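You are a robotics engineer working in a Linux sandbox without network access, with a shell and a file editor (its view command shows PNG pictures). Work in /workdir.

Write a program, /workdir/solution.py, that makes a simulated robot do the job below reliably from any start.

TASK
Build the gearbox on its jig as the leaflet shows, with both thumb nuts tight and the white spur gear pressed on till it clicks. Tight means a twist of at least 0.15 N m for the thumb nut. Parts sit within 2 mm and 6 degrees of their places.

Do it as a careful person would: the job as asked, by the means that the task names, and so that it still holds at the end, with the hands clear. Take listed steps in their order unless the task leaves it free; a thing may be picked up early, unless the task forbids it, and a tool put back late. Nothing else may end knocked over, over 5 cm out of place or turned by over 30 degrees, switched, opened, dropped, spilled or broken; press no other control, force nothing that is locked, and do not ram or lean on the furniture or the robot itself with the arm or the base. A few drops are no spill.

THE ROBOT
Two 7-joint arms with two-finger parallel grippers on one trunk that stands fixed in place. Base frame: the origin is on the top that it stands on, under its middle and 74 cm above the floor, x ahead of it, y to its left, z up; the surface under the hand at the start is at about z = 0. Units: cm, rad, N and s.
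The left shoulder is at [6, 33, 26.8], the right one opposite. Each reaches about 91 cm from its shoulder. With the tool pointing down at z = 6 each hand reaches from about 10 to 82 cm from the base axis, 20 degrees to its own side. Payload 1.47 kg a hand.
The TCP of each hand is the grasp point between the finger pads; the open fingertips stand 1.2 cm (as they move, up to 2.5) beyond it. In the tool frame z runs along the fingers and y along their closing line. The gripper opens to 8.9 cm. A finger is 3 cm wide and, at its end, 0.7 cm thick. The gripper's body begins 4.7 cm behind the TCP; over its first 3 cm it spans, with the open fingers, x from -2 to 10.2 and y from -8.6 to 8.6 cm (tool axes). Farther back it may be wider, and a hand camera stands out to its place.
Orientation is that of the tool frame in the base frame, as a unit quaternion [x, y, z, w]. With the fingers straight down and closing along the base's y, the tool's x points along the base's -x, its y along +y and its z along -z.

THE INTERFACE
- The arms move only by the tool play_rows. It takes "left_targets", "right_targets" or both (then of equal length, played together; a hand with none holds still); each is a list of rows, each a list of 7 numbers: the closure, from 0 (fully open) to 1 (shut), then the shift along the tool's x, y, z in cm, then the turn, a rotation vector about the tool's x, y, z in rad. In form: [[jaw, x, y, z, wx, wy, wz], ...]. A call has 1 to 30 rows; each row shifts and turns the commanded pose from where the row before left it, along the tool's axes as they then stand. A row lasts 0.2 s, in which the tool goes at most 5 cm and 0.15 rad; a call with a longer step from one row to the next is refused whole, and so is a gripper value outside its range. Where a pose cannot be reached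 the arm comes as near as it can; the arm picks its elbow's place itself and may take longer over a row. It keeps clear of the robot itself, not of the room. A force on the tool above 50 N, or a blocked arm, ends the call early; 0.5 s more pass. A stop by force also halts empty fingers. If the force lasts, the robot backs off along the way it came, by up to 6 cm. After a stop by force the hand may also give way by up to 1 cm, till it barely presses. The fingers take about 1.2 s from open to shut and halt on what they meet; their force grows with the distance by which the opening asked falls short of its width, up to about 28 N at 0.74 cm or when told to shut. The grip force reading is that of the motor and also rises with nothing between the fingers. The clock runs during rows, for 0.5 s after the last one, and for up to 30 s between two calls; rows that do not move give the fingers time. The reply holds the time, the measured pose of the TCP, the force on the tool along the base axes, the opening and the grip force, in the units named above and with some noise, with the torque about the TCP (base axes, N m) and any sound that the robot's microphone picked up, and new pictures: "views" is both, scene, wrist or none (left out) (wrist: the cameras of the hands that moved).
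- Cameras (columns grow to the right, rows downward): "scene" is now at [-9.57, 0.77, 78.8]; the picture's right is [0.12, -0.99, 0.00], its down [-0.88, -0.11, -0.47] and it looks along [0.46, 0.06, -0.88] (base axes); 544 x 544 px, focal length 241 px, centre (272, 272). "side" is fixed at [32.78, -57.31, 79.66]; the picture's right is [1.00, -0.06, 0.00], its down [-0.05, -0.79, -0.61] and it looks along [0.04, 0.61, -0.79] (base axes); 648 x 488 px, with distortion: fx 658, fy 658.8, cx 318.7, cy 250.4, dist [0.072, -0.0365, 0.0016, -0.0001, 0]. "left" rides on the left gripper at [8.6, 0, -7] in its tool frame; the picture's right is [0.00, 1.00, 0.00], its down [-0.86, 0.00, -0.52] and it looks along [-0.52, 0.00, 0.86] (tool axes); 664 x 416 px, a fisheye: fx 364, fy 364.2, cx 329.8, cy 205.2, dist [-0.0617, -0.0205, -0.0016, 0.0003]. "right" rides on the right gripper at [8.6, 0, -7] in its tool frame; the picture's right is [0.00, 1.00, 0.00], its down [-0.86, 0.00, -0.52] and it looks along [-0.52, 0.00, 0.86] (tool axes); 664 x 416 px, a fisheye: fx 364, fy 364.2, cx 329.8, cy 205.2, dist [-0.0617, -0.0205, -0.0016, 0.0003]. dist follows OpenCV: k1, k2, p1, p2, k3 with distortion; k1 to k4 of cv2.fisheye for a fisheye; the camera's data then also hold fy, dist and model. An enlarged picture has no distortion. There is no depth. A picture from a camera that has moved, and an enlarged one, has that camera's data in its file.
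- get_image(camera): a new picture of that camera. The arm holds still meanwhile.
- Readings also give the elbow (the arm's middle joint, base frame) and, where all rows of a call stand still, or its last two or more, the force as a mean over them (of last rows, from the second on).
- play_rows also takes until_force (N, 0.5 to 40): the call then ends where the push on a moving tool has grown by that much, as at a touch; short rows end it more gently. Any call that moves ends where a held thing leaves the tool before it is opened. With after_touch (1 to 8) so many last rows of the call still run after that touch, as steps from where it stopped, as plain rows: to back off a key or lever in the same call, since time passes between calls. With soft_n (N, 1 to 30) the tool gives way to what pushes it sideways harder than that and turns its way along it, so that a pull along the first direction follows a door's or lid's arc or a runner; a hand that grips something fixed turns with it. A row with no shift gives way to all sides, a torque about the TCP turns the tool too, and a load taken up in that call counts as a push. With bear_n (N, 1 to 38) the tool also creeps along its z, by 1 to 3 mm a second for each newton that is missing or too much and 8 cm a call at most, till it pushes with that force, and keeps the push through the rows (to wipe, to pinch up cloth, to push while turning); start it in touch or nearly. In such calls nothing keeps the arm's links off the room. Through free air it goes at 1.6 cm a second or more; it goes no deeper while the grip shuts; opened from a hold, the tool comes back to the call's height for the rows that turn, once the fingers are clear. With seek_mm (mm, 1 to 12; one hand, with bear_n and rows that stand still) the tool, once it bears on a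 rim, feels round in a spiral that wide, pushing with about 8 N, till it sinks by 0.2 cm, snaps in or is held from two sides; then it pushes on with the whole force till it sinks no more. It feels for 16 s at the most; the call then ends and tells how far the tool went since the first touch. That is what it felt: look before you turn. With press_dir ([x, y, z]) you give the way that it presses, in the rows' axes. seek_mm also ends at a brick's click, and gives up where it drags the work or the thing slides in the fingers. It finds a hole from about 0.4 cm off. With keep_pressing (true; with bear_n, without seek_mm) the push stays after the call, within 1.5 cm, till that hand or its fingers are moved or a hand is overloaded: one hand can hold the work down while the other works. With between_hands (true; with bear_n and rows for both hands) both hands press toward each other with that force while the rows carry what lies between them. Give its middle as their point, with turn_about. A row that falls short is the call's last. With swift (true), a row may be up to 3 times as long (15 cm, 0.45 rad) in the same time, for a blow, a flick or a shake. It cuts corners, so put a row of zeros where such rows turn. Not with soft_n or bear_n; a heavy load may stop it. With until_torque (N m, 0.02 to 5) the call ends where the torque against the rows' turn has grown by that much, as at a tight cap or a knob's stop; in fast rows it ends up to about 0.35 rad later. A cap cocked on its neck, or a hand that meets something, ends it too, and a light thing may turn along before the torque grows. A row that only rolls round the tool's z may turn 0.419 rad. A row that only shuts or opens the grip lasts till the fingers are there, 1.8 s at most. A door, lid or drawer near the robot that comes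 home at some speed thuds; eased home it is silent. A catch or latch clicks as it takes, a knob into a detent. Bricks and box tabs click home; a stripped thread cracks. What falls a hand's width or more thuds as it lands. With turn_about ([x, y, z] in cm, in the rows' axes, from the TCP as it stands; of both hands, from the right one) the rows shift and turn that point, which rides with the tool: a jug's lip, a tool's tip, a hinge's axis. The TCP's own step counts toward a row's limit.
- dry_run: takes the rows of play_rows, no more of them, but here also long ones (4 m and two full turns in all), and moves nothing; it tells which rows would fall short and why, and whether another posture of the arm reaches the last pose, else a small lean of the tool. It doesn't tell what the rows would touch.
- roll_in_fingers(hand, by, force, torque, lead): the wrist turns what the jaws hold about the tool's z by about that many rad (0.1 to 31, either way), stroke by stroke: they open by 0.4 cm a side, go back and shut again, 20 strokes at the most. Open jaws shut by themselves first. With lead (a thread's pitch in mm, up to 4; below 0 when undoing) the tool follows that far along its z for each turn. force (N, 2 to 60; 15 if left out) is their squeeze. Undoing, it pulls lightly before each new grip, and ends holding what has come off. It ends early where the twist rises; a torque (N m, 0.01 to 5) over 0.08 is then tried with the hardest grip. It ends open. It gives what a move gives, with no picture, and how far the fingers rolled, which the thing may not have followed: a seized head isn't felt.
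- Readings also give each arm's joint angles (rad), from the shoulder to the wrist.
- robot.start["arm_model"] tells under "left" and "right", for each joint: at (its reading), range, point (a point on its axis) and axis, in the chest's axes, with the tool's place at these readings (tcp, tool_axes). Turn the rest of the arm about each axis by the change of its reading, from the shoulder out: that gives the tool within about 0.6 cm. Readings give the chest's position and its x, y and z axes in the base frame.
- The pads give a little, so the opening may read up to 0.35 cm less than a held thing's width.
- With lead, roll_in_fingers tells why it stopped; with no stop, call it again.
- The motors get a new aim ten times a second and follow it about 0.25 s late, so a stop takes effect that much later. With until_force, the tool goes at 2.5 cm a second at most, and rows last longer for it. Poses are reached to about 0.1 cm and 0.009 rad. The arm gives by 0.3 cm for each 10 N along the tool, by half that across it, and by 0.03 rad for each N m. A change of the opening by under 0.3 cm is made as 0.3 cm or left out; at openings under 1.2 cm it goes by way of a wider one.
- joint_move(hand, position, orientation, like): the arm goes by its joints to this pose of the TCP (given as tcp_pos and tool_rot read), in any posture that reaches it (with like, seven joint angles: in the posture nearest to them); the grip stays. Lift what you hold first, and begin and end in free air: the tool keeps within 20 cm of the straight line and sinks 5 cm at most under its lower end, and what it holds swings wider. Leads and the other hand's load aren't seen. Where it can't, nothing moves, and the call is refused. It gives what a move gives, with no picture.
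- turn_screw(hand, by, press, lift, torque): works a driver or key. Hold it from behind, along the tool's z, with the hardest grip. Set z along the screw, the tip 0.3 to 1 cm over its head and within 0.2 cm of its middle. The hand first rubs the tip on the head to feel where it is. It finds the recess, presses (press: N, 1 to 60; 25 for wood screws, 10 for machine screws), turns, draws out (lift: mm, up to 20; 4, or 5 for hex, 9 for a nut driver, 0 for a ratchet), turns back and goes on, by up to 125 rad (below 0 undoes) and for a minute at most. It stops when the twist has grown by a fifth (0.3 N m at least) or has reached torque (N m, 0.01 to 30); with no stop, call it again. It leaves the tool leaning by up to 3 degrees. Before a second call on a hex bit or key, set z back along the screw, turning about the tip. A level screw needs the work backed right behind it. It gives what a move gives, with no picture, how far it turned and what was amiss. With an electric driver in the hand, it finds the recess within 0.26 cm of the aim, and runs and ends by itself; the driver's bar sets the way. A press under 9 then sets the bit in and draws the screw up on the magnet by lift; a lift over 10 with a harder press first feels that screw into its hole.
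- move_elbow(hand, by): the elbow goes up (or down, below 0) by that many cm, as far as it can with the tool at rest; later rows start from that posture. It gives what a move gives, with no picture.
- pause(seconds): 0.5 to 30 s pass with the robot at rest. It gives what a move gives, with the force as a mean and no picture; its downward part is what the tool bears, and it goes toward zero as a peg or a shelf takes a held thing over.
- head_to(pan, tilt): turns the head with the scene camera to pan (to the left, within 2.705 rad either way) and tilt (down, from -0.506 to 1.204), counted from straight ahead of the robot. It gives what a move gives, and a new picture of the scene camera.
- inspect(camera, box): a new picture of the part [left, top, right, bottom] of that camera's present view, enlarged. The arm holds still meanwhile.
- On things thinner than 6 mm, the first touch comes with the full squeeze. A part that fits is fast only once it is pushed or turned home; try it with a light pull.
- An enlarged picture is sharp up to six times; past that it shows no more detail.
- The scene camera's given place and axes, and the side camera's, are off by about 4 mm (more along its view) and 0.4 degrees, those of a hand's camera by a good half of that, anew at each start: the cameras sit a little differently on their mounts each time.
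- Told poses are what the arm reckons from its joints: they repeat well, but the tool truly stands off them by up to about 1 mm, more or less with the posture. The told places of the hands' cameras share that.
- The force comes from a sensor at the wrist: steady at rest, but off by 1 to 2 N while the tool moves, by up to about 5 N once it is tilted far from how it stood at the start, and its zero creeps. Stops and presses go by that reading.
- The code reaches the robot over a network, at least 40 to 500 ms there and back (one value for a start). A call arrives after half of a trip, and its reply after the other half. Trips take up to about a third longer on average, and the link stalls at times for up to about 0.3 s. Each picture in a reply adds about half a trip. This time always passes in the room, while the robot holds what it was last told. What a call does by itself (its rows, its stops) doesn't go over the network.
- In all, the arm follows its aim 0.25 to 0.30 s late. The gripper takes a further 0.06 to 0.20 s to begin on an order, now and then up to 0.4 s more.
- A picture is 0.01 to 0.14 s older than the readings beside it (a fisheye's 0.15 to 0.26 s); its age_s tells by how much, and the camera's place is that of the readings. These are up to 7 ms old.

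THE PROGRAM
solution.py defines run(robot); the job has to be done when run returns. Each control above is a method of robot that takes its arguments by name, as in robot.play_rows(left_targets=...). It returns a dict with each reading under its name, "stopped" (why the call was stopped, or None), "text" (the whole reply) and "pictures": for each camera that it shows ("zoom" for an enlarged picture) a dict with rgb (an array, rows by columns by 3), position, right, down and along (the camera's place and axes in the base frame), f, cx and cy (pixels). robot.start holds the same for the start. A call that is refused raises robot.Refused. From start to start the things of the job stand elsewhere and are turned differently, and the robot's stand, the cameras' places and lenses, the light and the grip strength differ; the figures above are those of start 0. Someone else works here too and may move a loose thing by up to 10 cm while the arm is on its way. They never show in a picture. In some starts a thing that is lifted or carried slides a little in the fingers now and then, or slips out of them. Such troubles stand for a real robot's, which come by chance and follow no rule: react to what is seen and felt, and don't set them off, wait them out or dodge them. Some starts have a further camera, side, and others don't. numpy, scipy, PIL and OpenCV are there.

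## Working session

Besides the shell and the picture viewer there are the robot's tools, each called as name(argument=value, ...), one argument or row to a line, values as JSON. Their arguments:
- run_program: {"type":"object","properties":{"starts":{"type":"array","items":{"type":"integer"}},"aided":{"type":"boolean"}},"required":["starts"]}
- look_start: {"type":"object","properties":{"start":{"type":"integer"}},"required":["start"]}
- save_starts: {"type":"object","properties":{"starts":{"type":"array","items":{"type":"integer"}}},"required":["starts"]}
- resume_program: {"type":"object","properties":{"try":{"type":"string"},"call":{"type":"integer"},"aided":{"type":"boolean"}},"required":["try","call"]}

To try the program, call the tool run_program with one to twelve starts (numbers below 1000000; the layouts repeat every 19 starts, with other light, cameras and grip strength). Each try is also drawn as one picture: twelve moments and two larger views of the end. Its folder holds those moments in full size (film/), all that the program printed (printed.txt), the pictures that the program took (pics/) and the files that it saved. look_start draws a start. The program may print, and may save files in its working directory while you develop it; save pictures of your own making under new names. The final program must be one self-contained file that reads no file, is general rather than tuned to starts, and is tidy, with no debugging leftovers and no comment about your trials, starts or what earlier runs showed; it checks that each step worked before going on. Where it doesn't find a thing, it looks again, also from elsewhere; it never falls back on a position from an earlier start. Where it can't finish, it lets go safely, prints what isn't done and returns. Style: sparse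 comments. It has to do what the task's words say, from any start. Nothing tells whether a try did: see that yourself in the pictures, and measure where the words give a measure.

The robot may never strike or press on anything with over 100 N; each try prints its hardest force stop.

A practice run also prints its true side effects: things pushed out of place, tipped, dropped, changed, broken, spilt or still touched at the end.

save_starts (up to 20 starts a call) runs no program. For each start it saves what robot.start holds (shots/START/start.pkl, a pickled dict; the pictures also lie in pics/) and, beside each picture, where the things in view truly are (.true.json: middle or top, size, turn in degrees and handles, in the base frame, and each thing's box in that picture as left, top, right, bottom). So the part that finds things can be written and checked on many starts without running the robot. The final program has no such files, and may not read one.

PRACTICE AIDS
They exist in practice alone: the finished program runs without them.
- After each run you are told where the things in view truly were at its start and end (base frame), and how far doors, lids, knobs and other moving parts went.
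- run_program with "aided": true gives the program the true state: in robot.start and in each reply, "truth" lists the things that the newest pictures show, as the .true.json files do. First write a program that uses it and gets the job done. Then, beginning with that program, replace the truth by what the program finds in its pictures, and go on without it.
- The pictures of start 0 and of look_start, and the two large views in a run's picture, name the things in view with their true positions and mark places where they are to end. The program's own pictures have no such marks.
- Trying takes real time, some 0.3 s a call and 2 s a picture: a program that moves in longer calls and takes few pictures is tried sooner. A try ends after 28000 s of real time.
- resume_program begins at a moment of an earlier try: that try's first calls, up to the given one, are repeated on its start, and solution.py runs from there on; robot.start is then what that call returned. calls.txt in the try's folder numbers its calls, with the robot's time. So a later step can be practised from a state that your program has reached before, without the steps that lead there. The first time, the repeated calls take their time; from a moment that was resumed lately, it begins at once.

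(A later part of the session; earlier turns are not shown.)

```bash
cd /workdir; cat tools/lg; grep -n "MOUNT\|!!" runs/021_start0/log.txt | head -40; grep -n "Traceback" -A30 runs/021_start0/log.txt | cut -c1-150 | head -50
```

```text
#!/bin/bash
# lg run [from to] : log lines, compact
f=$(ls -d /workdir/runs/$1 | tail -1)/log.txt
sed -n "${2:-1},${3:-\$}p" $f | sed -E "s/ +/ /g; s/\[ /[/g; s/ \]/]/g; s/ OFF .*//; s/'until_force': /uf/; s/'press_dir': \[[^]]*\]//; s/'turn_about': \[[^]]*\]//; s/stopped: //; s/ stopped in row ([0-9]+) \((left|right) hand\): force.*/ STOP\1/; s/play_ //; s/ \([0-9.]+s\)//; s/^ \[([0-9]+)\] pic (\w+).*/ pic\1/; s/'//g" | ( [ -n "$Q" ] && cat || sed -E "s/(jm [lr] \[[^]]*\]) \[[^]]*\]/\1/" ) | cut -c1-${W:-170} | awk '{ if ($0 ~ /^ pic/) printf "%s", $0; else print }'
34:> MOUNT lower output bearing
79:> MOUNT lower idler bearing
122:> MOUNT lower input bearing
167:> MOUNT output gear
203:> MOUNT idler gear
243:> MOUNT input gear
280:!! input gear: the input gear is not in its place
293:> MOUNT input gear
318:!! input gear: the left arm refuses a posture
342:> MOUNT input gear
381:> MOUNT top plate
419:> MOUNT upper output bearing
464:> MOUNT upper idler bearing
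508:> MOUNT upper input bearing
563:> MOUNT right thumb nut
615:> MOUNT left thumb nut
1620:   [1349] t1783 jm r Traceback (most recent call last):
1621-  File "solution.py", line 2015, in run
1622-    try: _run(SPY)
1623-         ~~~~^^^^^
1624-  File "solution.py", line 1930, in run
1625-    job.build()
1626-    ~~~~~~~~~^^
1627-  File "solution.py", line 1918, in build
1628-    self.mount(step)
1629-    ~~~~~~~~~~^^^^^^
1630-  File "solution.py", line 1977, in g
1631-    r=f(*a,**k); s=show and show(r,*a,**k)
1632-  File "solution.py", line 1849, in mount
1633-    arm = self.take(lead or self.find(kind), step)
1634-                            ~~~~~~~~~^^^^^^
1635-  File "solution.py", line 1566, in find
1636-    search()
1637-    ~~~~~~^^
1638-  File "solution.py", line 1564, in <lambda>
1639-    for search in (None, self.survey, lambda: self.sweep([kind]), uncover, everywhere):
1640-                                              ~~~~~~~~~~^^^^^^^^
1641-  File "solution.py", line 1548, in sweep
1642-    self.glance(point, any_way_up)
1643-    ~~~~~~~~~~~^^^^^^^^^^^^^^^^^^^
1644-  File "solution.py", line 1977, in g
1645-    r=f(*a,**k); s=show and show(r,*a,**k)
1646-  File "solution.py", line 1538, in glance
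1647-    if self.visit(point, 29):
1648-       ~~~~~~~~~~^^^^^^^^^^^
1649-  File "solution.py", line 1533, in visit
1650-    self.use(arm).travel(arm.vantage(point, reach, unlike)[1])
```

```bash
cd /workdir && Q=1 W=200 tools/lg 021_start0 243 381; echo ......; Q=1 W=260 tools/lg 021_start0 615 660
```

```text
> MOUNT input gear
> take input[37.51 17.93 2.6] t0 s0.79
 plan_grasp: left 0.60 hold 0 open 2.2 direct 1 pitch 0.00 tilt 0.00
 [145] t284 jm l [36.83 16.77 11.8] [0.67 -0.24 -0.19 2.63 -0.06 0.74 -1.56]
 pic146 locate: input[37.54 17.9 2.54] t1 s0.70 TRUE d[0.14 -0. -0.06] t0
 plan_grasp: left 0.58 hold 0 open 2.2 direct 1 pitch 0.00 tilt 0.00
 [147] t288 l [36.82 16.74 11.73] f [-0.1 -0.2 0.] w 2.15 
 [148] t290 jm l [37.53 17.91 9.54] [0.65 -0.17 -0.21 2.65 -0.05 0.66 -2.5]
 pic149 sharpen: input[37.5 17.87 2.55] t0 s0.69 TRUE d[0.1 -0.03 -0.05] t0
> close [37.5 17.87 5.74]
 [150] t296 l [37.5 17.88 5.7] f [0.2 -0.1 0.] w 2.15 {uf4.5}
 [151] t297 l [37.52 17.89 5.7] f [0.2 0. 0.2] w 0.76 
 [152] t300 l [37.54 17.86 8.75] f [0.1 -0.1 -0.7] w 0.76 {uf12}
 [153] t301 l [37.51 17.87 12.82] f [0.1 -0.1 -0.6] w 0.76 
> insert input gear
 pic154 check_hold: in tool [0.03 0.01 5.74] axis [-0. -0.01 -1.] s0.56 TRUE d[0.07 -0.05 -0.02] t0
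 [155] t304 jm l [29.56 9.65 15.14] [0.74 -0.36 0.03 2.64 0.02 0.86 -2.4]
 [156] t307 l [29.56 9.58 10.31] f [0.1 0. -0.5] w 0.76 {uf5}
 pic157 check_hold: in tool [2.38 -0.01 4.87] axis [-0.61 -0. -0.79] s0.25 TRUE d[-0.72 -0.03 0.29] t0
 assembly: d [0. -0.02 0.01] yaw -0.0017
 line_up: goal [28.43 9.64 7.81]
 [158] t311 l [28.49 10.29 9.37] f [-0.1 -0.9 -1.] w 0.76 {uf5}
 [159] t315 l [28.42 10.3 7.91] f [0. -0.9 -0.8] w 0.76 {uf3}
 [160] t321 l [28.33 9.64 7.55] f [-0.4 -0.4 0.6] w 0.76 {bear_n: 2.5}
 mesh: felt [0. 0. 0.]
 insert: True
 [161] t322 l [28.34 9.62 7.52] f [-0.5 1. 0.8] w 1.75 
 [162] t324 l [28.31 9.59 8.98] f [-0.4 -0.7 -0.3] w 1.75 
 [163] t325 l [28.33 9.65 12.44] f [-0.4 -0.7 0.] w 1.75 
> in_place input gear
 pic164 assembly: d [-0.06 -0.04 0.01] yaw -0.0006
 height_on_seat: inf input[29.43 9.56 5.4] t17 s0.22 TRUE d[-0.57 -0.44 0.9] t57
!! input gear: the input gear is not in its place
> recover
 [165] t327 l [28.34 9.62 12.45] f [-0.3 -0.7 -0.2] w 1.75 
> make_good
 [166] t329 jm l [28.36 8.95 14.3] [0.81 -0.36 0.01 2.67 0.01 0.84 -1.81]
> in_place input gear
 pic167 assembly: d [-0.03 -0.04 -0.] yaw -0.0009
 height_on_seat: inf input[29.39 9.57 5.47] t4 s0.23 TRUE d[-0.61 -0.43 0.97] t57
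 [168] t331 jm l [28.37 8.94 14.3] [0.81 -0.36 0.01 2.67 0.01 0.84 -1.8]
 pic169 locate: input[30.41 10.16 3.76] t58 s0.53 TRUE d[0.41 0.16 -0.74] t57
 make_good: False
> MOUNT input gear
> take input[30.41 10.16 3.76] t58 s2.00
 plan_grasp: left 4.94 hold 0 open 1.5 direct 1 pitch 0.60 tilt 0.44
 plan_grasp: right 4.81 hold 0 open 1.5 direct 1 pitch 0.60 tilt 0.44
 [170] t338 jm l [29.24 9.49 12.96] [0.8 -0.33 -0.01 2.68 -0. 0.79 -1.83]
 pic171 locate: input[30.17 10.06 4.19] t57 s0.60 TRUE d[0.17 0.06 -0.31] t57
 plan_grasp: left 4.11 hold 0 open 2.2 direct 1 pitch 0.40 tilt 0.96
 plan_grasp: right 4.52 hold 0 open 2.2 direct 1 pitch 0.80 tilt 0.61
 [172] t356 l [29.22 9.51 12.97] f [0.1 -0.1 0.1] w 2.15 
 [173] t358 jm l [25.48 9.49 12.87] [1.02 -0.15 0.45 2.7 -0.93 1.18 -2.24]
 [174] t359 jm l [25.47 9.49 9.87] [1. -0.04 0.45 2.7 -1. 1.15 -2.13]
 pic175 sharpen: input[30.02 9.96 4.39] t56 s0.59 TRUE d[0.02 -0.04 -0.11] t57
> close [27.24 10.32 6.27]
 [176] t364 l [27.21 10.32 6.28] f [-1.2 -0.8 1.1] w 2.15 {uf4.5}
 [177] t366 l [27.22 10.31 6.31] f [-0.5 -0.5 2.5] w 0.76 
 [178] t369 l [27.22 10.27 9.2] f [-0.9 -0.7 0.5] w 0.76 {uf12}
 [179] t370 l [27.23 10.32 10.47] f [-1. -0.6 0.5] w 0.76 
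> insert input gear
 pic180 check_hold: in tool [-2.38 -0. 5.52] axis [0.39 0. -0.92] s0.00 TRUE d[0.04 -0.02 -0.14] t56
 REFUSED joint_move it found no way there; nothing moved [0.9 -0.17 0.07 2.44 -0.32 1.16 2.45]
 REFUSED joint_move it found no way there; nothing moved [0.91 -0.21 0.07 2.39 -0.3 1.24 2.42]
 REFUSED joint_move it found no way there; nothing moved [0.91 -0.21 0.07 2.39 -0.3 1.24 2.42]
!! input gear: the left arm refuses a posture
> recover
 [181] t372 l [27.19 10.3 10.52] f [-1.1 -0.7 0.7] w 0.76 
> put_down
 pic182 check_hold: in tool [-2.38 -0. 5.52] axis [0.39 0. -0.92] s0.00 TRUE d[-0. -0.04 -0.09] t56
 [183] t374 jm l [27.24 10.26 13.56] [0.98 -0.25 0.41 2.75 -0.96 1.09 -2.32]
 [184] t376 jm l [17.98 8.72 16.01] [0.9 -0.4 -0.02 2.63 0.31 1.19 -2.42]
 [185] t377 jm l [17.98 8.72 13.01] [0.91 -0.34 -0.02 2.68 0.34 1.09 -2.45]
 [186] t383 l [18.02 8.7 5.94] f [0.3 -0.1 1.4] w 0.76 {uf3} STOP26
 [187] t384 pause r [17.64 -32.96 66.14] f [-0.7 0.4 0.1] w 8.88 {seconds: 0.6}
 [188] t385 l [18.03 8.7 5.94] f [0.4 -0.1 0.8] w 1.75 
 [189] t387 l [18.93 8.75 8.22] f [0.2 -0.1 0.7] w 1.75 
 [190] t388 l [18.99 8.73 9.79] f [0.5 -0.4 0.6] w 1.75 
> make_good
 [191] t389 jm l [28.23 9.97 14.3] [0.81 -0.39 -0.01 2.69 -0. 0.84 -2.6]
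> in_place input gear
 pic192 assembly: d [-0.01 -0.02 0.01] yaw -0.0013
 height_on_seat: inf input[29.43 9.47 5.37] t7 s0.11 TRUE d[11.53 0.77 2.77] t0
 [193] t391 jm l [28.23 9.96 14.3] [0.81 -0.39 -0.01 2.69 -0. 0.84 -2.6]
 pic194 locate: input[28.26 8.26 0.66] t106 s0.48 TRUE d[10.36 -0.44 -1.94] t0
 make_good: False
> MOUNT input gear
> take input[18.1 8.71 2.53] t0 s2.00
 plan_grasp: left 0.83 hold 0 open 2.2 direct 1 pitch 0.20 tilt 0.20
 [195] t396 jm l [16.79 8.38 11.73] [0.95 -0.56 0.23 2.88 0.16 0.81 -1.84]
 pic196 locate: input[18.1 8.71 2.42] t0 s0.70 TRUE d[0.2 0.01 -0.18] t0
 plan_grasp: left 0.89 hold 0 open 2.2 direct 1 pitch 0.00 tilt 0.00
 [197] t402 l [16.81 8.36 11.7] f [0.3 -0.3 0.2] w 2.15 
 [198] t404 jm l [18.09 8.72 9.54] [0.9 -0.47 0.24 2.9 0.17 0.71 -0.85]
 pic199 sharpen: input[17.99 8.7 2.62] t0 s0.70 TRUE d[0.09 0. 0.02] t0
> close [17.99 8.7 5.82]
 [200] t409 l [18.03 8.73 5.78] f [0.2 -0.1 0.3] w 2.15 {uf4.5}
 [201] t410 l [18.03 8.73 5.78] f [0.2 -0.1 0.3] w 0.76 
 [202] t413 l [17.96 8.71 8.82] f [0.2 -0.2 -0.4] w 0.76 {uf12}
 [203] t414 l [18.01 8.76 12.75] f [0.4 -0.1 -0.5] w 0.76 
> insert input gear
 pic204 check_hold: in tool [0.08 0. 5.74] axis [-0.01 -0.01 -1.] s0.50 TRUE d[0. -0.09 0.11] t0
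 [205] t416 jm l [29.5 9.64 15.14] [0.73 -0.37 0.06 2.64 0.02 0.87 -1.07]
 [206] t419 l [29.52 9.64 10.33] f [0.2 0. -0.1] w 0.76 {uf5}
 pic207 check_hold: in tool [0.08 0.01 5.75] axis [-0.01 -0.01 -1.] s0.42 TRUE d[0.04 0.01 -0.02] t0
 assembly: d [-0.01 -0.02 0.] yaw 0.0007
 line_up: goal [29.48 9.61 8.25]
 [208] t421 l [29.46 9.99 9.7] f [0.2 -0.1 -0.3] w 0.76 {uf5}
 [209] t424 l [29.53 9.98 8.88] f [0.2 -0.1 0.3] w 0.76 {uf3} STOP13
 [210] t425 pause r [17.64 -32.97 66.14] f [-0.7 0.3 0.] w 8.88 {seconds: 0.6}
 [211] t430 l [29.52 9.57 8.27] f [0.4 -0.3 2.3] w 0.76 {bear_n: 2.5}
 mesh: felt [-0. -0.02 0.02]
 insert: True
 [212] t431 l [29.49 9.58 8.14] f [0. 0. 0.2] w 1.72 
 [213] t433 l [29.5 9.56 9.65] f [0.2 0. 0.2] w 1.72 
 [214] t434 l [29.4 9.6 12.39] f [0.3 0. 0.] w 1.72 
> in_place input gear
 pic215 assembly: d [-0.01 -0. 0.] yaw -0.0007
 height_on_seat: -0.03 input[29.58 9.61 5.07] t0 s0.73 TRUE d[0.08 0.01 -0.03] t0
 mount: DONE
> MOUNT top plate
......
> MOUNT left thumb nut
> survey
 [353] t851 jm r [37.04 -5.77 30.64] [0.34 -0.37 0.34 2.2 0.09 1.13 0.64]
 [354] t852 jm r [38.01 -14.47 46.02] [0.23 -0.55 0.23 1.95 0.06 1.42 0.42]
 [355] t854 jm r [31.17 -24.71 58.68] [0.12 -0.73 0.11 1.7 0.03 1.71 0.21]
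 [356] t856 jm r [17.67 -33.02 66.13] [0. -0.9 0. 1.46 -0. 2. 0.]
 pic357 pic358 pic359 pic360 pic361 pic362 pic363 pic364 pic365 pic366 absorb: gear [31,-17,0.6:1.27] beari[25,23,0.6:1.36] top p[] idler[] outpu[] spur [40,-19,1.0:1.06 1,-33,2.2:0.70] beari[] thumb[] input[] unseen 190
 survey: err [-0.48 -0.68 -0.]
> glance [14.04 40.71 0.6]
 [367] t873 jm r [43.55 -4.37 53.45] [0.52 -0.07 0.16 1.31 -0.07 1.62 1.07]
 [368] t876 jm r [24.15 30.6 15.82] [1.18 0.75 0.19 1.17 -0.13 1.24 2.14]
 pic369 absorb: gear [31,-17,0.6:1.27] beari[25,23,0.6:1.36] top p[] idler[] outpu[] spur [40,-19,1.0:1.06 13,32,2.3:0.70] beari[] thumb[] input[] unseen 132
> glance [6.04 2.71 0.6]
 [370] t879 jm r [24.21 30.58 18.97] [1.18 0.74 0.19 1.1 -0.13 1.31 2.13]
 [371] t880 jm r [20.41 25.87 22.1] [1.19 0.48 0.18 1.42 -0.07 1.24 1.87]
 [372] t882 jm r [17.1 19.61 23.63] [1.15 0.22 0.24 1.74 -0.05 1.18 1.63]
 [373] t883 jm r [14.4 12.25 23.37] [1.12 -0.03 0.26 2.06 0. 1.11 1.36]
 [374] t885 jm r [12.39 4.41 21.32] [1.2 -0.29 0.19 2.38 0.07 1.05 1.09]
 [375] t886 jm r [12.39 4.41 18.32] [1.19 -0.25 0.2 2.43 0.06 0.96 1.09]
 pic376 absorb: gear [31,-17,0.6:1.27] beari[25,23,0.6:1.36] top p[] idler[] outpu[] spur [40,-19,1.0:1.06 13,32,2.3:0.70] beari[] thumb[] input[] unseen 116
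> glance [-1.96 36.71 0.6]
 [377] t896 jm r [12.61 -0.46 30.68] [0.97 -0.6 0.33 2.33 0.15 1.31 0.6]
 [378] t898 jm r [8.53 -8.07 38.84] [0.8 -0.94 0.42 2.24 0.21 1.66 0.14]
 [379] t899 jm r [0.83 -15.34 40.95] [0.84 -1.15 0.52 2.16 0.2 1.95 -0.13]
 [380] t900 jm r [-3.34 -18.83 40.17] [0.99 -1.15 0.6 2.12 0.18 2.06 -0.12]
 [381] t901 jm r [-5.39 -20.59 39.53] [1.02 -1.16 0.64 2.1 0.19 2.13 -0.13]
 [382] t902 jm r [-6.46 -21.27 39.04] [1.03 -1.16 0.67 2.09 0.21 2.16 -0.13]
 [383] t903 jm r [-6.97 -21.45 38.71] [1.04 -1.15 0.69 2.09 0.22 2.17 -0.13]
 [384] t904 jm r [-7.23 -21.47 38.49] [0.89 -1.25 0.69 2.08 0.26 2.21 -0.28]
 [385] t905 jm r [-7.52 -21.13 38.11] [0.91 -1.23 0.71 2.08 0.27 2.2 -0.26]
 [386] t906 jm r [-7.57 -20.94 37.98] [0.92 -1.21 0.72 2.08 0.27 2.19 -0.24]
 [387] t906 jm r [-7.53 -20.85 37.95] [0.93 -1.2 0.72 2.08 0.26 2.19 -0.23]
 [388] t907 jm r [-7.51 -20.82 37.98] [0.9 -1.22 0.71 2.08 0.27 2.19 -0.26]
 [389] t908 jm r [-7.49 -20.76 37.92] [0.9 -1.23 0.72 2.09 0.27 2.19 -0.26]
```

```bash
cd /workdir && sed -n 645,652p runs/021_start0/log.txt | cut -c1-220; for s in 0 1 3; do echo "== $s"; grep -n "REFUSED\|OFF" runs/021_start$s/log.txt | head -24 | sed -E 's/ +/ /g' | cut -c1-200; done
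```

```text
   [376] pic right glance [6.04 2.71 0.6 ]
 absorb: gear [31,-17,0.6:1.27] beari[25,23,0.6:1.36] top p[] idler[] outpu[] spur [40,-19,1.0:1.06 13,32,2.3:0.70] beari[] thumb[] input[] unseen 116 (2.5s)
> glance [-1.96 36.71  0.6 ]
   [377] t896 jm r [12.61 -0.46 30.68] [ 0.97 -0.6   0.33  2.33  0.15  1.31  0.6 ]
   [378] t898 jm r [ 8.53 -8.07 38.84] [ 0.8  -0.94  0.42  2.24  0.21  1.66  0.14]
   [379] t899 jm r [  0.83 -15.34  40.95] [ 0.84 -1.15  0.52  2.16  0.2   1.95 -0.13] OFF [ 0.61 -1.27  0.53  2.14  0.29  2.01 -0.34]
   [380] t900 jm r [ -3.34 -18.83  40.17] [ 0.99 -1.15  0.6   2.12  0.18  2.06 -0.12] OFF [ 0.63 -1.38  0.58  2.1   0.28  2.15 -0.47]
   [381] t901 jm r [ -5.39 -20.59  39.53] [ 1.02 -1.16  0.64  2.1   0.19  2.13 -0.13] OFF [ 0.7  -1.38  0.62  2.08  0.27  2.21 -0.47]
== 0
56: [40] t88 jm l [29.52 2.47 12.29] [ 0.49 -0.14 0.41 2.52 0.1 0.74 -1.26] OFF [ 0.55 -0.13 0.36 2.51 0.09 0.74 -1.25]
315: REFUSED joint_move it found no way there; nothing moved [ 0.9 -0.17 0.07 2.44 -0.32 1.16 2.45]
316: REFUSED joint_move it found no way there; nothing moved [ 0.91 -0.21 0.07 2.39 -0.3 1.24 2.42]
317: REFUSED joint_move it found no way there; nothing moved [ 0.91 -0.21 0.07 2.39 -0.3 1.24 2.42]
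515: [290] t580 jm r [29.53 6.02 12. ] [ 0.6 0.11 0.43 2.25 -0.07 0.79 2.31] OFF [ 0.66 0.11 0.37 2.25 -0.06 0.79 2.3 ]
634: [367] t873 jm r [43.55 -4.37 53.45] [ 0.52 -0.07 0.16 1.31 -0.07 1.62 1.07] OFF [ 0.59 -0.07 0.1 1.31 -0.07 1.61 1.08]
641: [372] t882 jm r [17.1 19.61 23.63] [ 1.15 0.22 0.24 1.74 -0.05 1.18 1.63] OFF [ 1.2 0.23 0.17 1.74 -0.04 1.18 1.62]
642: [373] t883 jm r [14.4 12.25 23.37] [ 1.12 -0.03 0.26 2.06 0. 1.11 1.36] OFF [ 1.19 -0.03 0.2 2.06 -0. 1.11 1.36]
650: [379] t899 jm r [ 0.83 -15.34 40.95] [ 0.84 -1.15 0.52 2.16 0.2 1.95 -0.13] OFF [ 0.61 -1.27 0.53 2.14 0.29 2.01 -0.34]
651: [380] t900 jm r [ -3.34 -18.83 40.17] [ 0.99 -1.15 0.6 2.12 0.18 2.06 -0.12] OFF [ 0.63 -1.38 0.58 2.1 0.28 2.15 -0.47]
652: [381] t901 jm r [ -5.39 -20.59 39.53] [ 1.02 -1.16 0.64 2.1 0.19 2.13 -0.13] OFF [ 0.7 -1.38 0.62 2.08 0.27 2.21 -0.47]
653: [382] t902 jm r [ -6.46 -21.27 39.04] [ 1.03 -1.16 0.67 2.09 0.21 2.16 -0.13] OFF [ 0.72 -1.38 0.64 2.07 0.28 2.24 -0.47]
654: [383] t903 jm r [ -6.97 -21.45 38.71] [ 1.04 -1.15 0.69 2.09 0.22 2.17 -0.13] OFF [ 0.72 -1.38 0.66 2.07 0.29 2.26 -0.47]
655: [384] t904 jm r [ -7.23 -21.47 38.49] [ 0.89 -1.25 0.69 2.08 0.26 2.21 -0.28] OFF [ 0.73 -1.38 0.67 2.07 0.29 2.26 -0.47]
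656: [385] t905 jm r [ -7.52 -21.13 38.11] [ 0.91 -1.23 0.71 2.08 0.27 2.2 -0.26] OFF [ 0.66 -1.43 0.67 2.06 0.31 2.28 -0.54]
657: [386] t906 jm r [ -7.57 -20.94 37.98] [ 0.92 -1.21 0.72 2.08 0.27 2.19 -0.24] OFF [ 0.66 -1.42 0.68 2.06 0.32 2.28 -0.54]
658: [387] t906 jm r [ -7.53 -20.85 37.95] [ 0.93 -1.2 0.72 2.08 0.26 2.19 -0.23] OFF [ 0.67 -1.41 0.68 2.06 0.31 2.27 -0.53]
659: [388] t907 jm r [ -7.51 -20.82 37.98] [ 0.9 -1.22 0.71 2.08 0.27 2.19 -0.26] OFF [ 0.67 -1.4 0.68 2.06 0.31 2.27 -0.52]
660: [389] t908 jm r [ -7.49 -20.76 37.92] [ 0.9 -1.23 0.72 2.09 0.27 2.19 -0.26] OFF [ 0.66 -1.41 0.68 2.06 0.32 2.27 -0.54]
661: [390] t909 jm r [ -7.48 -20.75 37.88] [ 0.93 -1.2 0.72 2.09 0.26 2.18 -0.23] OFF [ 0.66 -1.42 0.68 2.07 0.32 2.27 -0.54]
662: [391] t910 jm r [ -7.45 -20.83 37.94] [ 0.9 -1.23 0.72 2.09 0.27 2.19 -0.26] OFF [ 0.67 -1.4 0.68 2.07 0.31 2.27 -0.52]
663: [392] t911 jm r [ -7.5 -20.75 37.85] [ 0.91 -1.22 0.72 2.09 0.27 2.19 -0.25] OFF [ 0.66 -1.42 0.68 2.07 0.32 2.27 -0.54]
664: [393] t912 jm r [ -7.48 -20.79 37.9 ] [ 0.92 -1.21 0.72 2.09 0.26 2.19 -0.23] OFF [ 0.66 -1.41 0.68 2.07 0.32 2.27 -0.53]
665: [394] t913 jm r [ -7.45 -20.81 37.92] [ 0.9 -1.23 0.72 2.09 0.27 2.19 -0.26] OFF [ 0.67 -1.41 0.68 2.07 0.31 2.27 -0.52]
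== 1
4: [4] t6 jm r [40.11 -8.74 49.56] [ 0.62 -0.19 0.01 1.51 -0.01 1.68 -1.73] OFF [ 0.55 -0.19 0.06 1.5 -0. 1.68 -1.74]
60: [42] t107 jm l [27.21 32.55 12.48] [ 0.5 -0.94 -0.54 2.99 -0.48 1.1 2.05] OFF [ 0.55 -0.97 -0.6 2.99 -0.54 1.12 2.1 ]
89: [58] t142 jm l [30.17 53.46 10.75] [ 0.09 -0.45 -0.84 2.73 -0.48 0.79 2.02] OFF [ 0.15 -0.48 -0.9 2.72 -0.52 0.81 2.05]
107: [69] t171 jm l [28.9 38.77 12.61] [ 0.42 -0.86 -0.73 2.89 -0.57 1.1 1.78] OFF [ 0.48 -0.9 -0.79 2.88 -0.63 1.13 1.83]
108: [70] t172 jm l [26.43 34.46 12.72] [ 0.62 -1.1 -0.75 2.96 -0.67 1.26 2.19] OFF [ 0.69 -1.15 -0.81 2.96 -0.73 1.32 2.24]
109: [71] t173 jm l [24.49 31.13 12.09] [ 0.89 -1.37 -0.84 3.03 -0.84 1.47 2.65] OFF [ 0.96 -1.43 -0.89 3.02 -0.89 1.53 2.7 ]
193: [121] t274 jm l [24.48 31.18 12.3 ] [ 0.93 -1.48 -0.9 3.02 -0.89 1.55 0.05] OFF [ 0.98 -1.54 -0.93 3.02 -0.93 1.61 0.1 ]
220: [135] t303 jm l [28.28 57.55 10.75] [ 0.63 -1.37 -1.31 2.58 -1.24 1.54 -0.18] OFF [ 0.64 -1.43 -1.3 2.57 -1.27 1.6 -0.16]
236: [145] t330 jm l [28.82 64.19 19.51] [ 0.63 -1.11 -1.19 2.29 -0.98 1.53 1.17] OFF [ 0.66 -1.19 -1.18 2.29 -1.03 1.59 1.2 ]
246: [148] t344 jm l [43.57 34.7 25.62] [ 0.69 -0.57 -0.6 2.43 -0.46 1.09 1.6 ] OFF [ 0.76 -0.6 -0.65 2.43 -0.5 1.1 1.63]
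264: REFUSED joint_move it found no way there; nothing moved [ 1.1 -0.46 -0.5 2.6 1.22 -0.16 0.09]
265: REFUSED joint_move it found no way there; nothing moved [ 1.1 -0.46 -0.5 2.6 1.22 -0.16 0.09]
266: REFUSED joint_move it found no way there; nothing moved [ 1.1 -0.46 -0.5 2.6 1.22 -0.16 0.09]
384: [224] t491 jm l [12.29 16.8 11.18] [ 1.83 -1.38 -0.78 3.1 -0.78 1.41 0.5 ] OFF [ 1.89 -1.44 -0.84 3.1 -0.84 1.47 0.55]
401: [234] t513 jm l [24.44 30.54 15.2 ] [ 1.96 -1.38 -1.02 2.77 -0.95 2.19 0.09] OFF [ 1.93 -1.31 -1. 2.77 -0.94 2.13 0.05]
425: [245] t543 jm l [26.76 42.48 38.96] [ 0.91 -1.1 -0.55 2.13 -0.49 2.03 -0.01] OFF [ 0.97 -1.13 -0.56 2.13 -0.52 2.06 0.04]
427: [247] t547 jm r [44.91 -3.78 52.48] [ 0.55 -0.04 0.12 1.31 -0.04 1.58 1.15] OFF [ 0.61 -0.05 0.06 1.32 -0.05 1.58 1.15]
435: [255] t560 jm r [24.47 31.17 28. ] [ 1.23 0.87 0.18 0.61 -0.14 1.67 -2.3 ] OFF [ 1.25 0.88 0.11 0.59 -0.09 1.68 -2.32]
501: [291] t624 jm r [45.27 -1.42 54.67] [ 0.68 0.09 0.07 1.08 -0.12 1.69 -0.48] OFF [ 0.61 0.08 0.14 1.09 -0.13 1.69 -0.47]
502: [292] t625 jm r [ 42.13 -12.85 60.88] [ 0.58 -0.16 -0. 1.18 -0.11 1.76 -0.35] OFF [ 0.51 -0.16 0.05 1.17 -0.09 1.77 -0.36]
639: [373] t784 jm r [43.86 -4.44 53.77] [ 0.68 -0.07 -0.01 1.3 -0.04 1.62 1.32] OFF [ 0.62 -0.07 0.05 1.29 -0.04 1.62 1.31]
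678: REFUSED joint_move it found no way there; nothing moved [-1.3 -0.57 0.85 2.73 -2.57 -0.89 1.45]
679: REFUSED joint_move it found no way there; nothing moved [-1.28 -0.63 0.79 2.68 -2.6 -1.01 1.46]
680: REFUSED joint_move it found no way there; nothing moved [-1.28 -0.63 0.79 2.68 -2.6 -1.01 1.46]
== 3
79: [53] t114 jm r [18.51 6.67 12.46] [0.86 0.03 0.28 2.34 0.38 0.88 0.73] OFF [0.92 0.02 0.22 2.34 0.38 0.88 0.73]
211: [129] t248 jm r [19.51 -2.51 15.04] [ 1.09 -0.35 0.06 2.62 0.03 0.88 2.33] OFF [ 1.17 -0.35 -0.02 2.63 0. 0.87 2.35]
443: [249] t488 jm r [34.87 10.23 36.87] [ 0.95 0.03 0.05 1.65 -0.04 1.32 0.81] OFF [ 0.88 0.02 0.12 1.65 -0.05 1.32 0.82]
464: [266] t522 jm l [44.92 19.47 23.02] [ 1.62 -0.36 -0.72 2.77 1.35 -0.86 -1.32] OFF [ 1.7 -0.38 -0.81 2.77 1.34 -0.9 -1.32]
465: [267] t524 jm l [50.16 9.69 37.21] [ 1.29 -0.22 -0.78 2.76 0.02 -0.98 -0.9 ] OFF [ 1.37 -0.24 -0.85 2.76 0.03 -0.98 -0.93]
467: [269] t529 jm l [15.54 22. 15.16] [ 0.75 0.05 -0.98 2.74 -2.59 -1.14 -0.15] OFF [ 0.7 0.05 -0.93 2.74 -2.59 -1.14 -0.15]
508: [294] t579 jm r [19.65 9.71 12.75] [ 0.98 0.07 0.3 2.27 -0.08 0.81 0.29] OFF [ 1.06 0.07 0.22 2.27 -0.07 0.81 0.28]
509: [295] t580 jm r [19.97 3.42 12.89] [ 0.94 -0.12 0.28 2.48 -0.01 0.78 0.31] OFF [ 1.01 -0.12 0.21 2.48 -0.02 0.77 0.32]
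651: [377] t722 jm r [32.64 22.07 9.73] [ 1. 0.62 0.15 1.57 -0.1 0.97 -1.18] OFF [ 1.05 0.61 0.08 1.57 -0.06 0.96 -1.2 ]
766: [446] t1002 jm r [19.48 8.66 12.22] [ 1.11 0.05 0.15 2.31 -0.01 0.79 1. ] OFF [ 1.18 0.05 0.08 2.31 -0. 0.78 1. ]
809: [472] t1225 jm r [ 11.96 -16.48 9.5 ] [ 0.12 -0.45 0.84 2.77 -2.64 -0.74 1.4 ] OFF [ 0.16 -0.42 0.82 2.76 -2.68 -0.73 1.45]
820: REFUSED joint_move it found no way there; nothing moved [ 0.46 -0.28 0.63 2.6 -1.29 -0.01 0.37]
821: REFUSED joint_move it found no way there; nothing moved [ 0.46 -0.31 0.62 2.59 -1.28 0.04 0.36]
822: REFUSED joint_move it found no way there; nothing moved [ 0.46 -0.31 0.62 2.59 -1.28 0.04 0.36]
830: REFUSED joint_move it found no way there; nothing moved [ 0.31 -0.54 0.39 2.82 -1.32 -0.08 -0.26]
831: REFUSED joint_move it found no way there; nothing moved [ 0.31 -0.59 0.39 2.8 -1.32 -0.01 -0.26]
832: REFUSED joint_move it found no way there; nothing moved [ 0.31 -0.59 0.39 2.8 -1.32 -0.01 -0.26]
837: REFUSED joint_move it found no way there; nothing moved [ 0.53 -0.57 0.14 2.82 -1.52 -0.06 0.42]
838: REFUSED joint_move it found no way there; nothing moved [ 0.53 -0.62 0.15 2.8 -1.51 0.01 0.42]
839: REFUSED joint_move it found no way there; nothing moved [ 0.53 -0.62 0.15 2.8 -1.51 0.01 0.42]
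845: REFUSED joint_move it found no way there; nothing moved [ 0.01 -0.61 0.74 2.81 -1.05 -0.04 0.07]
846: REFUSED joint_move it found no way there; nothing moved [-0.02 -0.67 0.7 2.81 -0.68 0.25 -0.26]
847: REFUSED joint_move it found no way there; nothing moved [-0.02 -0.67 0.7 2.81 -0.68 0.25 -0.26]
852: REFUSED joint_move it found no way there; nothing moved [ 0.03 -0.28 0.84 2.59 -0.97 0.13 -0.59]
```

```bash
cd /workdir && cat tools/fits.py; S=0.6 C=3 python3 tools/fits.py 021_start0:154,157,180,204,207,175
```

```text
# fits.py run n[,n..] crop : draws the saved fits on their pictures
import sys; A=sys.argv[1:]; exec(open('/workdir/tools/off.py').read())
K={k.name:k for k in (JIG,PLATE,BEARING,NUT,OUTPUT,IDLER,INPUT,SPUR)}
ims=[];labs=[]; size=int(os.environ.get('S',420)); crop=float(os.environ.get('C',1.3))
for a in A:
  run,ns=a.split(':')
  for n in map(int,ns.split(',')):
    d=getpic('/workdir/runs/%s/p%04d.pkl'%(run,n)); v=View(d['pic']); F=sorted(glob.glob('/workdir/runs/%s/f%04d_*.pkl'%(run,n)))
    if F:
        *T,(v.eye,v.axes,v.blockers)=pickle.load(open(F[-1],'rb')); T=[Thing(K[t[0]],*t[1:]) for t in T]
        ims.append(draw(v,T,crop=T[0].kind.size*crop,size=size))
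    else: im=bgr(d); k=size/max(im.shape); ims.append(cv2.resize(im,None,fx=k,fy=k,interpolation=cv2.INTER_AREA))
    labs.append(label(d))
cv2.imwrite('/workdir/view/a.png',mont(ims,min(len(ims),int(os.environ.get('N',3))),labs))Traceback (most recent call last):
  File "/workdir/tools/fits.py", line 4, in <module>
    ims=[];labs=[]; size=int(os.environ.get('S',420)); crop=float(os.environ.get('C',1.3))
                         ~~~^^^^^^^^^^^^^^^^^^^^^^^^^
ValueError: invalid literal for int() with base 10: '0.6'
```

```bash
cd /workdir && S=400 C=1.5 python3 tools/fits.py 021_start0:154,157,180,204,207,175
```

```text
(no output)
```

View /workdir/view/a.png

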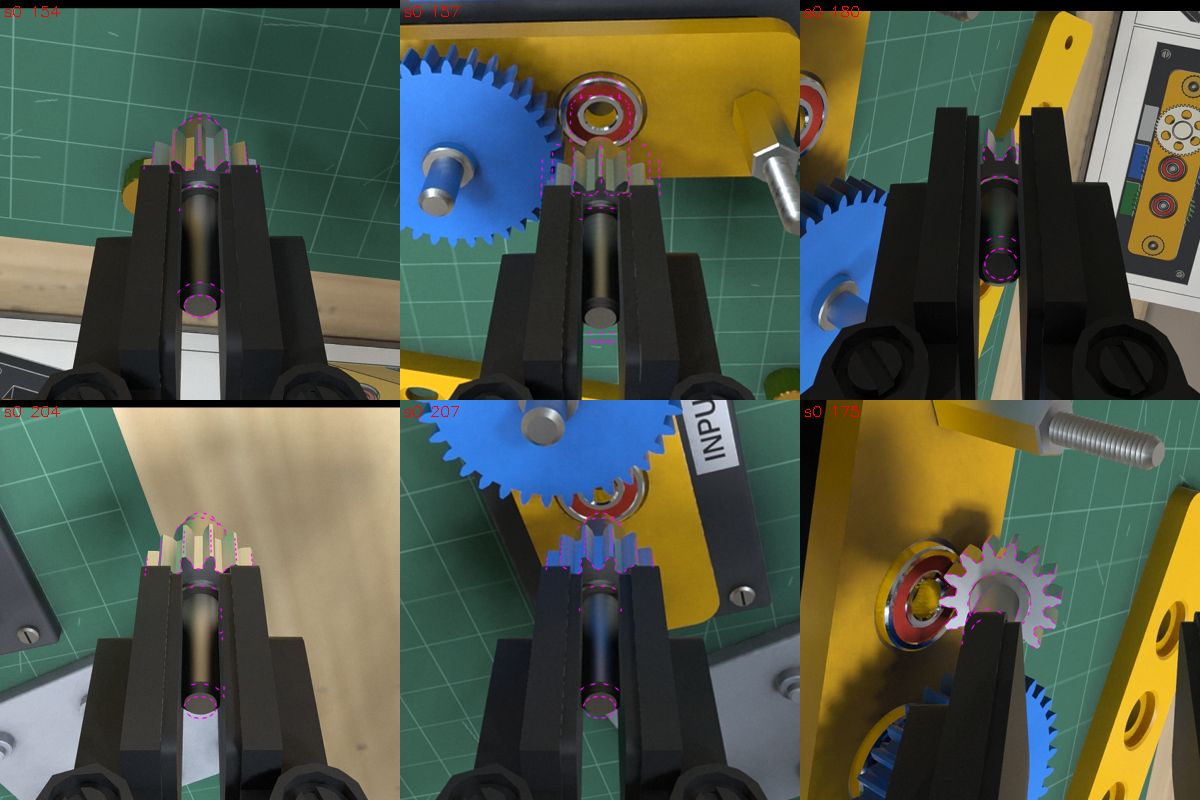

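```bash
cd /workdir && sed -n 60,260p src/e_vision.py
```

```text
        uv = self.project(points)
        return (((uv > 2) & (uv < self.size - 3)).all(1) & ~hidden(points, self.eye, cover)
                & ~behind_balls(points, self.eye, *self.blockers))

    def colours(self):
        if 'colours' not in self.cache:
            rgb = smoothed(self.rgb.astype(np.float32), 1.0)
            logs = np.log(rgb + 6)
            u, v, light = logs[..., 0] - logs[..., 1], logs[..., 1] - logs[..., 2], rgb.max(2) / np.median(rgb.max(2))
            grey = ramp(np.hypot(u, v - 0.03), 0.24, 0.14)
            self.cache['colours'] = [
                ramp(v - 0.5 * np.minimum(u, 0.25), 0.3, 0.46) * ramp(u, -0.16, -0.06) * ramp(u, 0.6, 0.45),
                ramp(v + 0.3 * u, 0.08, 0.2) * ramp(u, -0.1, -0.2),
                ramp(v, -0.2, -0.33) * ramp(u, -0.15, -0.3), ramp(u, 0.38, 0.58) * ramp(v, 0.55, 0.35),
                grey, ramp(np.hypot(u, v - 0.03), 0.34, 0.24) * ramp(light, 1.1, 1.35), grey * ramp(light, 1.1, 0.8),
                grey * ramp(rgb.max(2) / np.percentile(rgb.max(2), 90), 0.33, 0.48)]
        return self.cache['colours']

    def slopes(self, sigma):
        """Edge strength by direction, and the same evened out so that faint edges count like bold ones."""
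        sigma = 1.5 ** max(0, round(np.log(sigma / 0.8) / np.log(1.5))) * 0.8
        if sigma not in self.cache:
            image = smoothed(np.sqrt(self.rgb.astype(np.float32) + 4), sigma)
            gx, gy = (cv2.Sobel(image, cv2.CV_32F, *d) for d in ((1, 0), (0, 1)))
            xx, yy, xy = dot(gx, gx), dot(gy, gy), dot(gx, gy)
            raw = np.dstack([xx - yy, 2 * xy]) / np.float32(max(np.percentile(xx + yy, 40), 0.02 / sigma ** 2))
            strength = norm(raw)
            peak = smoothed(cv2.dilate(strength, np.ones((int(3 * sigma) | 1,) * 2, np.uint8)), sigma / 2)
            self.cache[sigma] = raw, raw / (peak + 8)[..., None]
        return self.cache[sigma]

    def pooled(self, grain, point):
        """Edge directions and colours, spread over `grain` cm at the depth of a point."""
        scale = self.scale(point)
        fine, pool = max(0.8, 0.022 * scale, 0.2 * grain * scale), 1.3 ** round(np.log(grain * scale) / np.log(1.3))
        if ('pool', pool) not in self.cache:
            shrink = max(1, int(pool / 1.5))
            small = [cv2.resize(m[:len(m) // shrink * shrink, :m.shape[1] // shrink * shrink], None, fx=1 / shrink,
                                fy=1 / shrink, interpolation=cv2.INTER_AREA) for m in [self.slopes(fine)[1]] + self.colours()]
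            gain = np.float32(np.hypot(pool, fine) / fine)
            field = smoothed(small[0], pool / shrink) * gain
            field /= np.maximum(1, norm(field) / 0.9)[..., None]
            self.cache['pool', pool] = shrink, field, [smoothed(2 * m - 1, 0.5 * pool / shrink) for m in small[1:]]
        return self.cache['pool', pool]


def weights(view, edges, paint):
    """Shares of edges and paint in a score. A thing that shows little cannot score in full."""
    return edges[:, 6] / (edges[:, 6].sum() + 15), view.tint * paint[:, 4] / (np.abs(paint[:, 4]).sum() + 3)


def distinct(along, weight):
    """Edge directions less most of their mean, so that mere stripes do not score."""
    return along - 0.7 * (weight @ along)[..., None, :]


def scores(thing, views, grain, shifts, turns, spins, cover=NOTHING):
    """How well the thing matches the pictures after each of some small moves."""
    total, kind = 0, thing.kind
    R = rot(turns) @ thing.R
    for view in views:
        edges, spinning, paint = thing.features(view, cover)
        shrink, field, colours = view.pooled(grain, thing.middle)
        we, wp = weights(view, edges, paint)

        def pixels(points, R):
            return (view.project((points - kind.middle) @ R.swapaxes(1, 2) + (thing.middle + shifts)[:, None]) + 0.5) / shrink - 0.5

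        spun = R @ rot(spins[:, None] * Z)
        uv, ahead = (np.concatenate([pixels(points[spinning], spun), pixels(points[~spinning], R)], 1)
                     for points in (edges[:, :3], edges[:, :3] + 0.02 * edges[:, 3:6]))
        if len(edges):
            total = total + dot(sample(field, uv), distinct(doubled(ahead - uv), we)) @ we
        for c in np.unique(paint[:, 3]):
            some = paint[:, 3] == c
            total = total + sample(colours[int(c)], pixels(paint[some, :3], R)) @ wp[some]
    return total / len(views) + np.zeros(len(shifts))


def climb(thing, views, spread, grains, cover=NOTHING, axes=np.eye(3), tries=160):
    """Moves the thing to where it matches best, by trying ever smaller random moves."""
    random, kind = np.random.default_rng(0), thing.kind
    shape = np.diag(np.r_[spread, 0.5 * kind.period] ** 2 + 1e-12)
    for n, grain in enumerate(grains):
        moves = random.multivariate_normal(np.zeros(7), shape, tries)
        moves[0] = 0
        if n < len(grains) // 2:
            moves[1::3, 6] = (random.random(len(moves[1::3])) - 0.5) * kind.period
        shifts, turns = moves[:, :3] @ axes.T, moves[:, 3:6] @ axes.T
        if kind.round:
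            turns -= np.outer(turns @ thing.axis, thing.axis)
        score = scores(thing, views, grain, shifts, turns, moves[:, 6], cover)
        best = np.argsort(-score)[:tries // 10]
        top = best[0]
        share = np.exp((score[best] - score[top]) / (0.5 * (score[top] - score[best[-1]]) + 1e-6))
        share /= share.sum()
        spin = moves[top, 6] + share @ np.clip(wrap(moves[best, 6] - moves[top, 6], kind.period + 1e-9), -0.1 * kind.period, 0.1 * kind.period)
        thing = thing.shifted(share @ shifts[best], share @ turns[best], spin)
        thing.score = score[top]
        shape = 0.45 * shape + 0.55 * np.cov(moves[best].T)
    return thing


def guesses(kind, views, point, radius, attitudes, heights=(0.0,), keep=6):
    """Likely poses near a point, by matching the thing in each attitude at every place."""
    grain = max(kind.grain, 1.2 / views[0].scale(point))
    steps = np.arange(-radius, radius + 1e-6, grain)
    depths = np.array([kind.depth(R) for R in attitudes])
    levels = np.arange(depths.min() + heights[0], depths.max() + heights[-1] + 2 * grain, 1.5 * grain)
    grid = np.stack(np.meshgrid(levels, point[0] + steps, point[1] + steps, indexing='ij'), -1)[..., [1, 2, 0]]
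    middle = np.r_[point[:2], depths[0] + np.mean(heights)]
    crops = []
    for view in views:
        shrink, field, colours = view.pooled(grain, middle)
        step, at = 0.8 * grain * view.scale(middle), view.project(middle)
        offsets = np.round((view.project(grid) - at) / step).astype(int)
        half = int(1.5 * kind.size / (0.8 * grain)) + 1
        span = min(np.abs(offsets).max(), 200)
        line = np.arange(-half - span, half + span + 1) * step
        uv = (at + np.stack(np.meshgrid(line, line), -1) + 0.5) / shrink - 0.5
        used = [int(c) for c in np.unique(kind.paint[:, 3])]
        layers = [*cv2.split(sample(field, uv)), *(sample(colours[c], uv) for c in used)]
        index = np.clip(offsets + span, 0, 2 * span) @ [1, 2 * span + 1]
        crops.append((view, step, at, half, used, layers, index))
    found = []
    for R, depth in zip(attitudes, depths):
        some = np.nonzero((levels > depth + heights[0] - 0.76 * grain) & (levels < depth + heights[-1] + 0.76 * grain))[0]
        centre = np.r_[point[:2], levels[some].mean()]
        thing, total = Thing(kind, centre - R @ kind.middle, R), 0
        for view, step, at, half, used, layers, index in crops:
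            edges, _, paint = thing.features(view)
            we, wp = weights(view, edges, paint)
            points = np.r_[edges[:, :3], paint[:, :3], edges[:, :3] + 0.02 * edges[:, 3:6]] @ R.T + thing.p
            uv, n = (view.project(points) - view.project(centre)) / step, len(edges)
            cells = np.clip(np.round(uv).astype(int) + half, 0, 2 * half) @ [1, 2 * half + 1]
            along = distinct(doubled(uv[-n:] - uv[:n]), we) * we[:, None]
            parts = [(cells[:n], along[:, 0]), (cells[:n], along[:, 1])] + [(cells[n:-n], wp * (paint[:, 3] == c)) for c in used]
            match = sum(cv2.matchTemplate(layer, np.bincount(*part, (2 * half + 1) ** 2).reshape(2 * half + 1, -1).astype(np.float32),
                                          cv2.TM_CCORR) for layer, part in zip(layers, parts))
            total = total + match.ravel()[index[some]] / len(views)
        for _ in range(2):
            best = np.unravel_index(total.argmax(), total.shape)
            place = grid[some[best[0]], best[1], best[2]]
            found.append(Thing(kind, place - R @ kind.middle, R, total[best]))
            total[:, norm(grid[0, ..., :2] - place[:2]) < 1.2] = -1
    found.sort(key=lambda t: -t.score)
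    kept = []
    for thing in found:
        if len(kept) < keep and all(not views[0].lines_up(thing, k, 0.8) or thing.axis @ k.axis < 0.88 for k in kept):
            kept.append(thing)
    return kept


def settle(thing, views, spread, cover=NOTHING, axes=np.eye(3), reaches=(0.12, 0.08, 0.05, 0.04), calibrate=None):
    """Fits the thing's edges to those in the pictures. Its score becomes the share of them that are there."""
    spread = np.r_[spread, thing.kind.period, [0.3] * 3 + [0.006] * 3 if calibrate else [0] * 6] + 1e-7
    gone = np.r_[np.zeros(7), calibrate.mount if calibrate else np.zeros(6)]
    for reach in reaches:
        rows, misses, trust, shares = [], [], [], []
        for view in views:
            edges, spinning, _ = thing.features(view, cover)
            if len(edges) < 5:
                shares.append(0)
                continue
            points, along = edges[:, :3] @ thing.R.T + thing.p, edges[:, 3:6] @ thing.R.T
            uv, scale = view.project(points), view.scale(thing.middle)
            t = unit(view.project(points + 0.01 * along) - uv)
            n, far = t[:, ::-1] * [1, -1], max(reach * scale, 1.6)
            raw, even = view.slopes(max(far / 5, 0.012 * scale))
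            d = np.linspace(-1.2 * far, 1.2 * far, 25)
            where = uv[:, None] + d[:, None] * n[:, None]
            profile = np.sqrt(np.maximum(dot(sample(raw, where), doubled(t)[:, None]), 0))
            peaks = (profile[:, 1:-1] >= profile[:, 2:]) & (profile[:, 1:-1] > profile[:, :-2])
            i, j = np.arange(len(uv)), (peaks * np.sqrt(profile[:, 1:-1]) * np.exp(-(d[1:-1] / far) ** 2)).argmax(1) + 1
            a, b, c = profile[i, j - 1], profile[i, j], profile[i, j + 1]
            miss = (d[j] + (d[1] - d[0]) * np.clip(0.5 * (a - c) / np.minimum(a - 2 * b + c, -1e-6), -1, 1)) / far
            clear = ramp(dot(sample(even, where)[i, j], doubled(t)), 0.1, 0.5) * peaks.any(1) * edges[:, 6]
            v = (points - view.eye) @ view.axes
            g = np.c_[n, -dot(n, v[:, :2]) / v[:, 2]] @ view.axes.T * view.f / v[:, 2:] / far
            turn = np.cross(points - thing.middle, g)
            spin = turn @ thing.axis
            if thing.kind.round:
                turn = turn - np.outer(spin, thing.axis)
            camera = -np.c_[g @ view.tool[1], np.cross(points - view.eye, g) @ view.tool[1]] if calibrate else np.zeros((len(g), 6))
            rows.append(np.c_[g @ axes, turn @ axes, spin * spinning, camera])
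            misses.append(miss)
            trust.append(clear)
            shares.append(clear @ np.exp(-(miss / 0.7) ** 2) / (edges[:, 6].sum() + 5))
        if not rows:
            thing.score, thing.shares = 0, shares
            return thing
        J, miss, trust = np.vstack(rows), np.concatenate(misses), np.concatenate(trust)
        step = np.zeros(13)
        for _ in range(5):
            w = 2 * trust / (1 + ((miss - J @ step) / 0.45) ** 2) ** 2
            step = np.linalg.solve(J.T @ (J * w[:, None]) + np.diag(spread ** -2), J.T @ (w * miss) - gone / spread ** 2)
        gone += step
        turn = axes @ step[3:6]
        thing = thing.shifted(axes @ step[:3], turn - thing.kind.round * (turn @ thing.axis) * thing.axis, step[6])
        thing.score, thing.shares = np.mean(shares), shares
        if calibrate:
```

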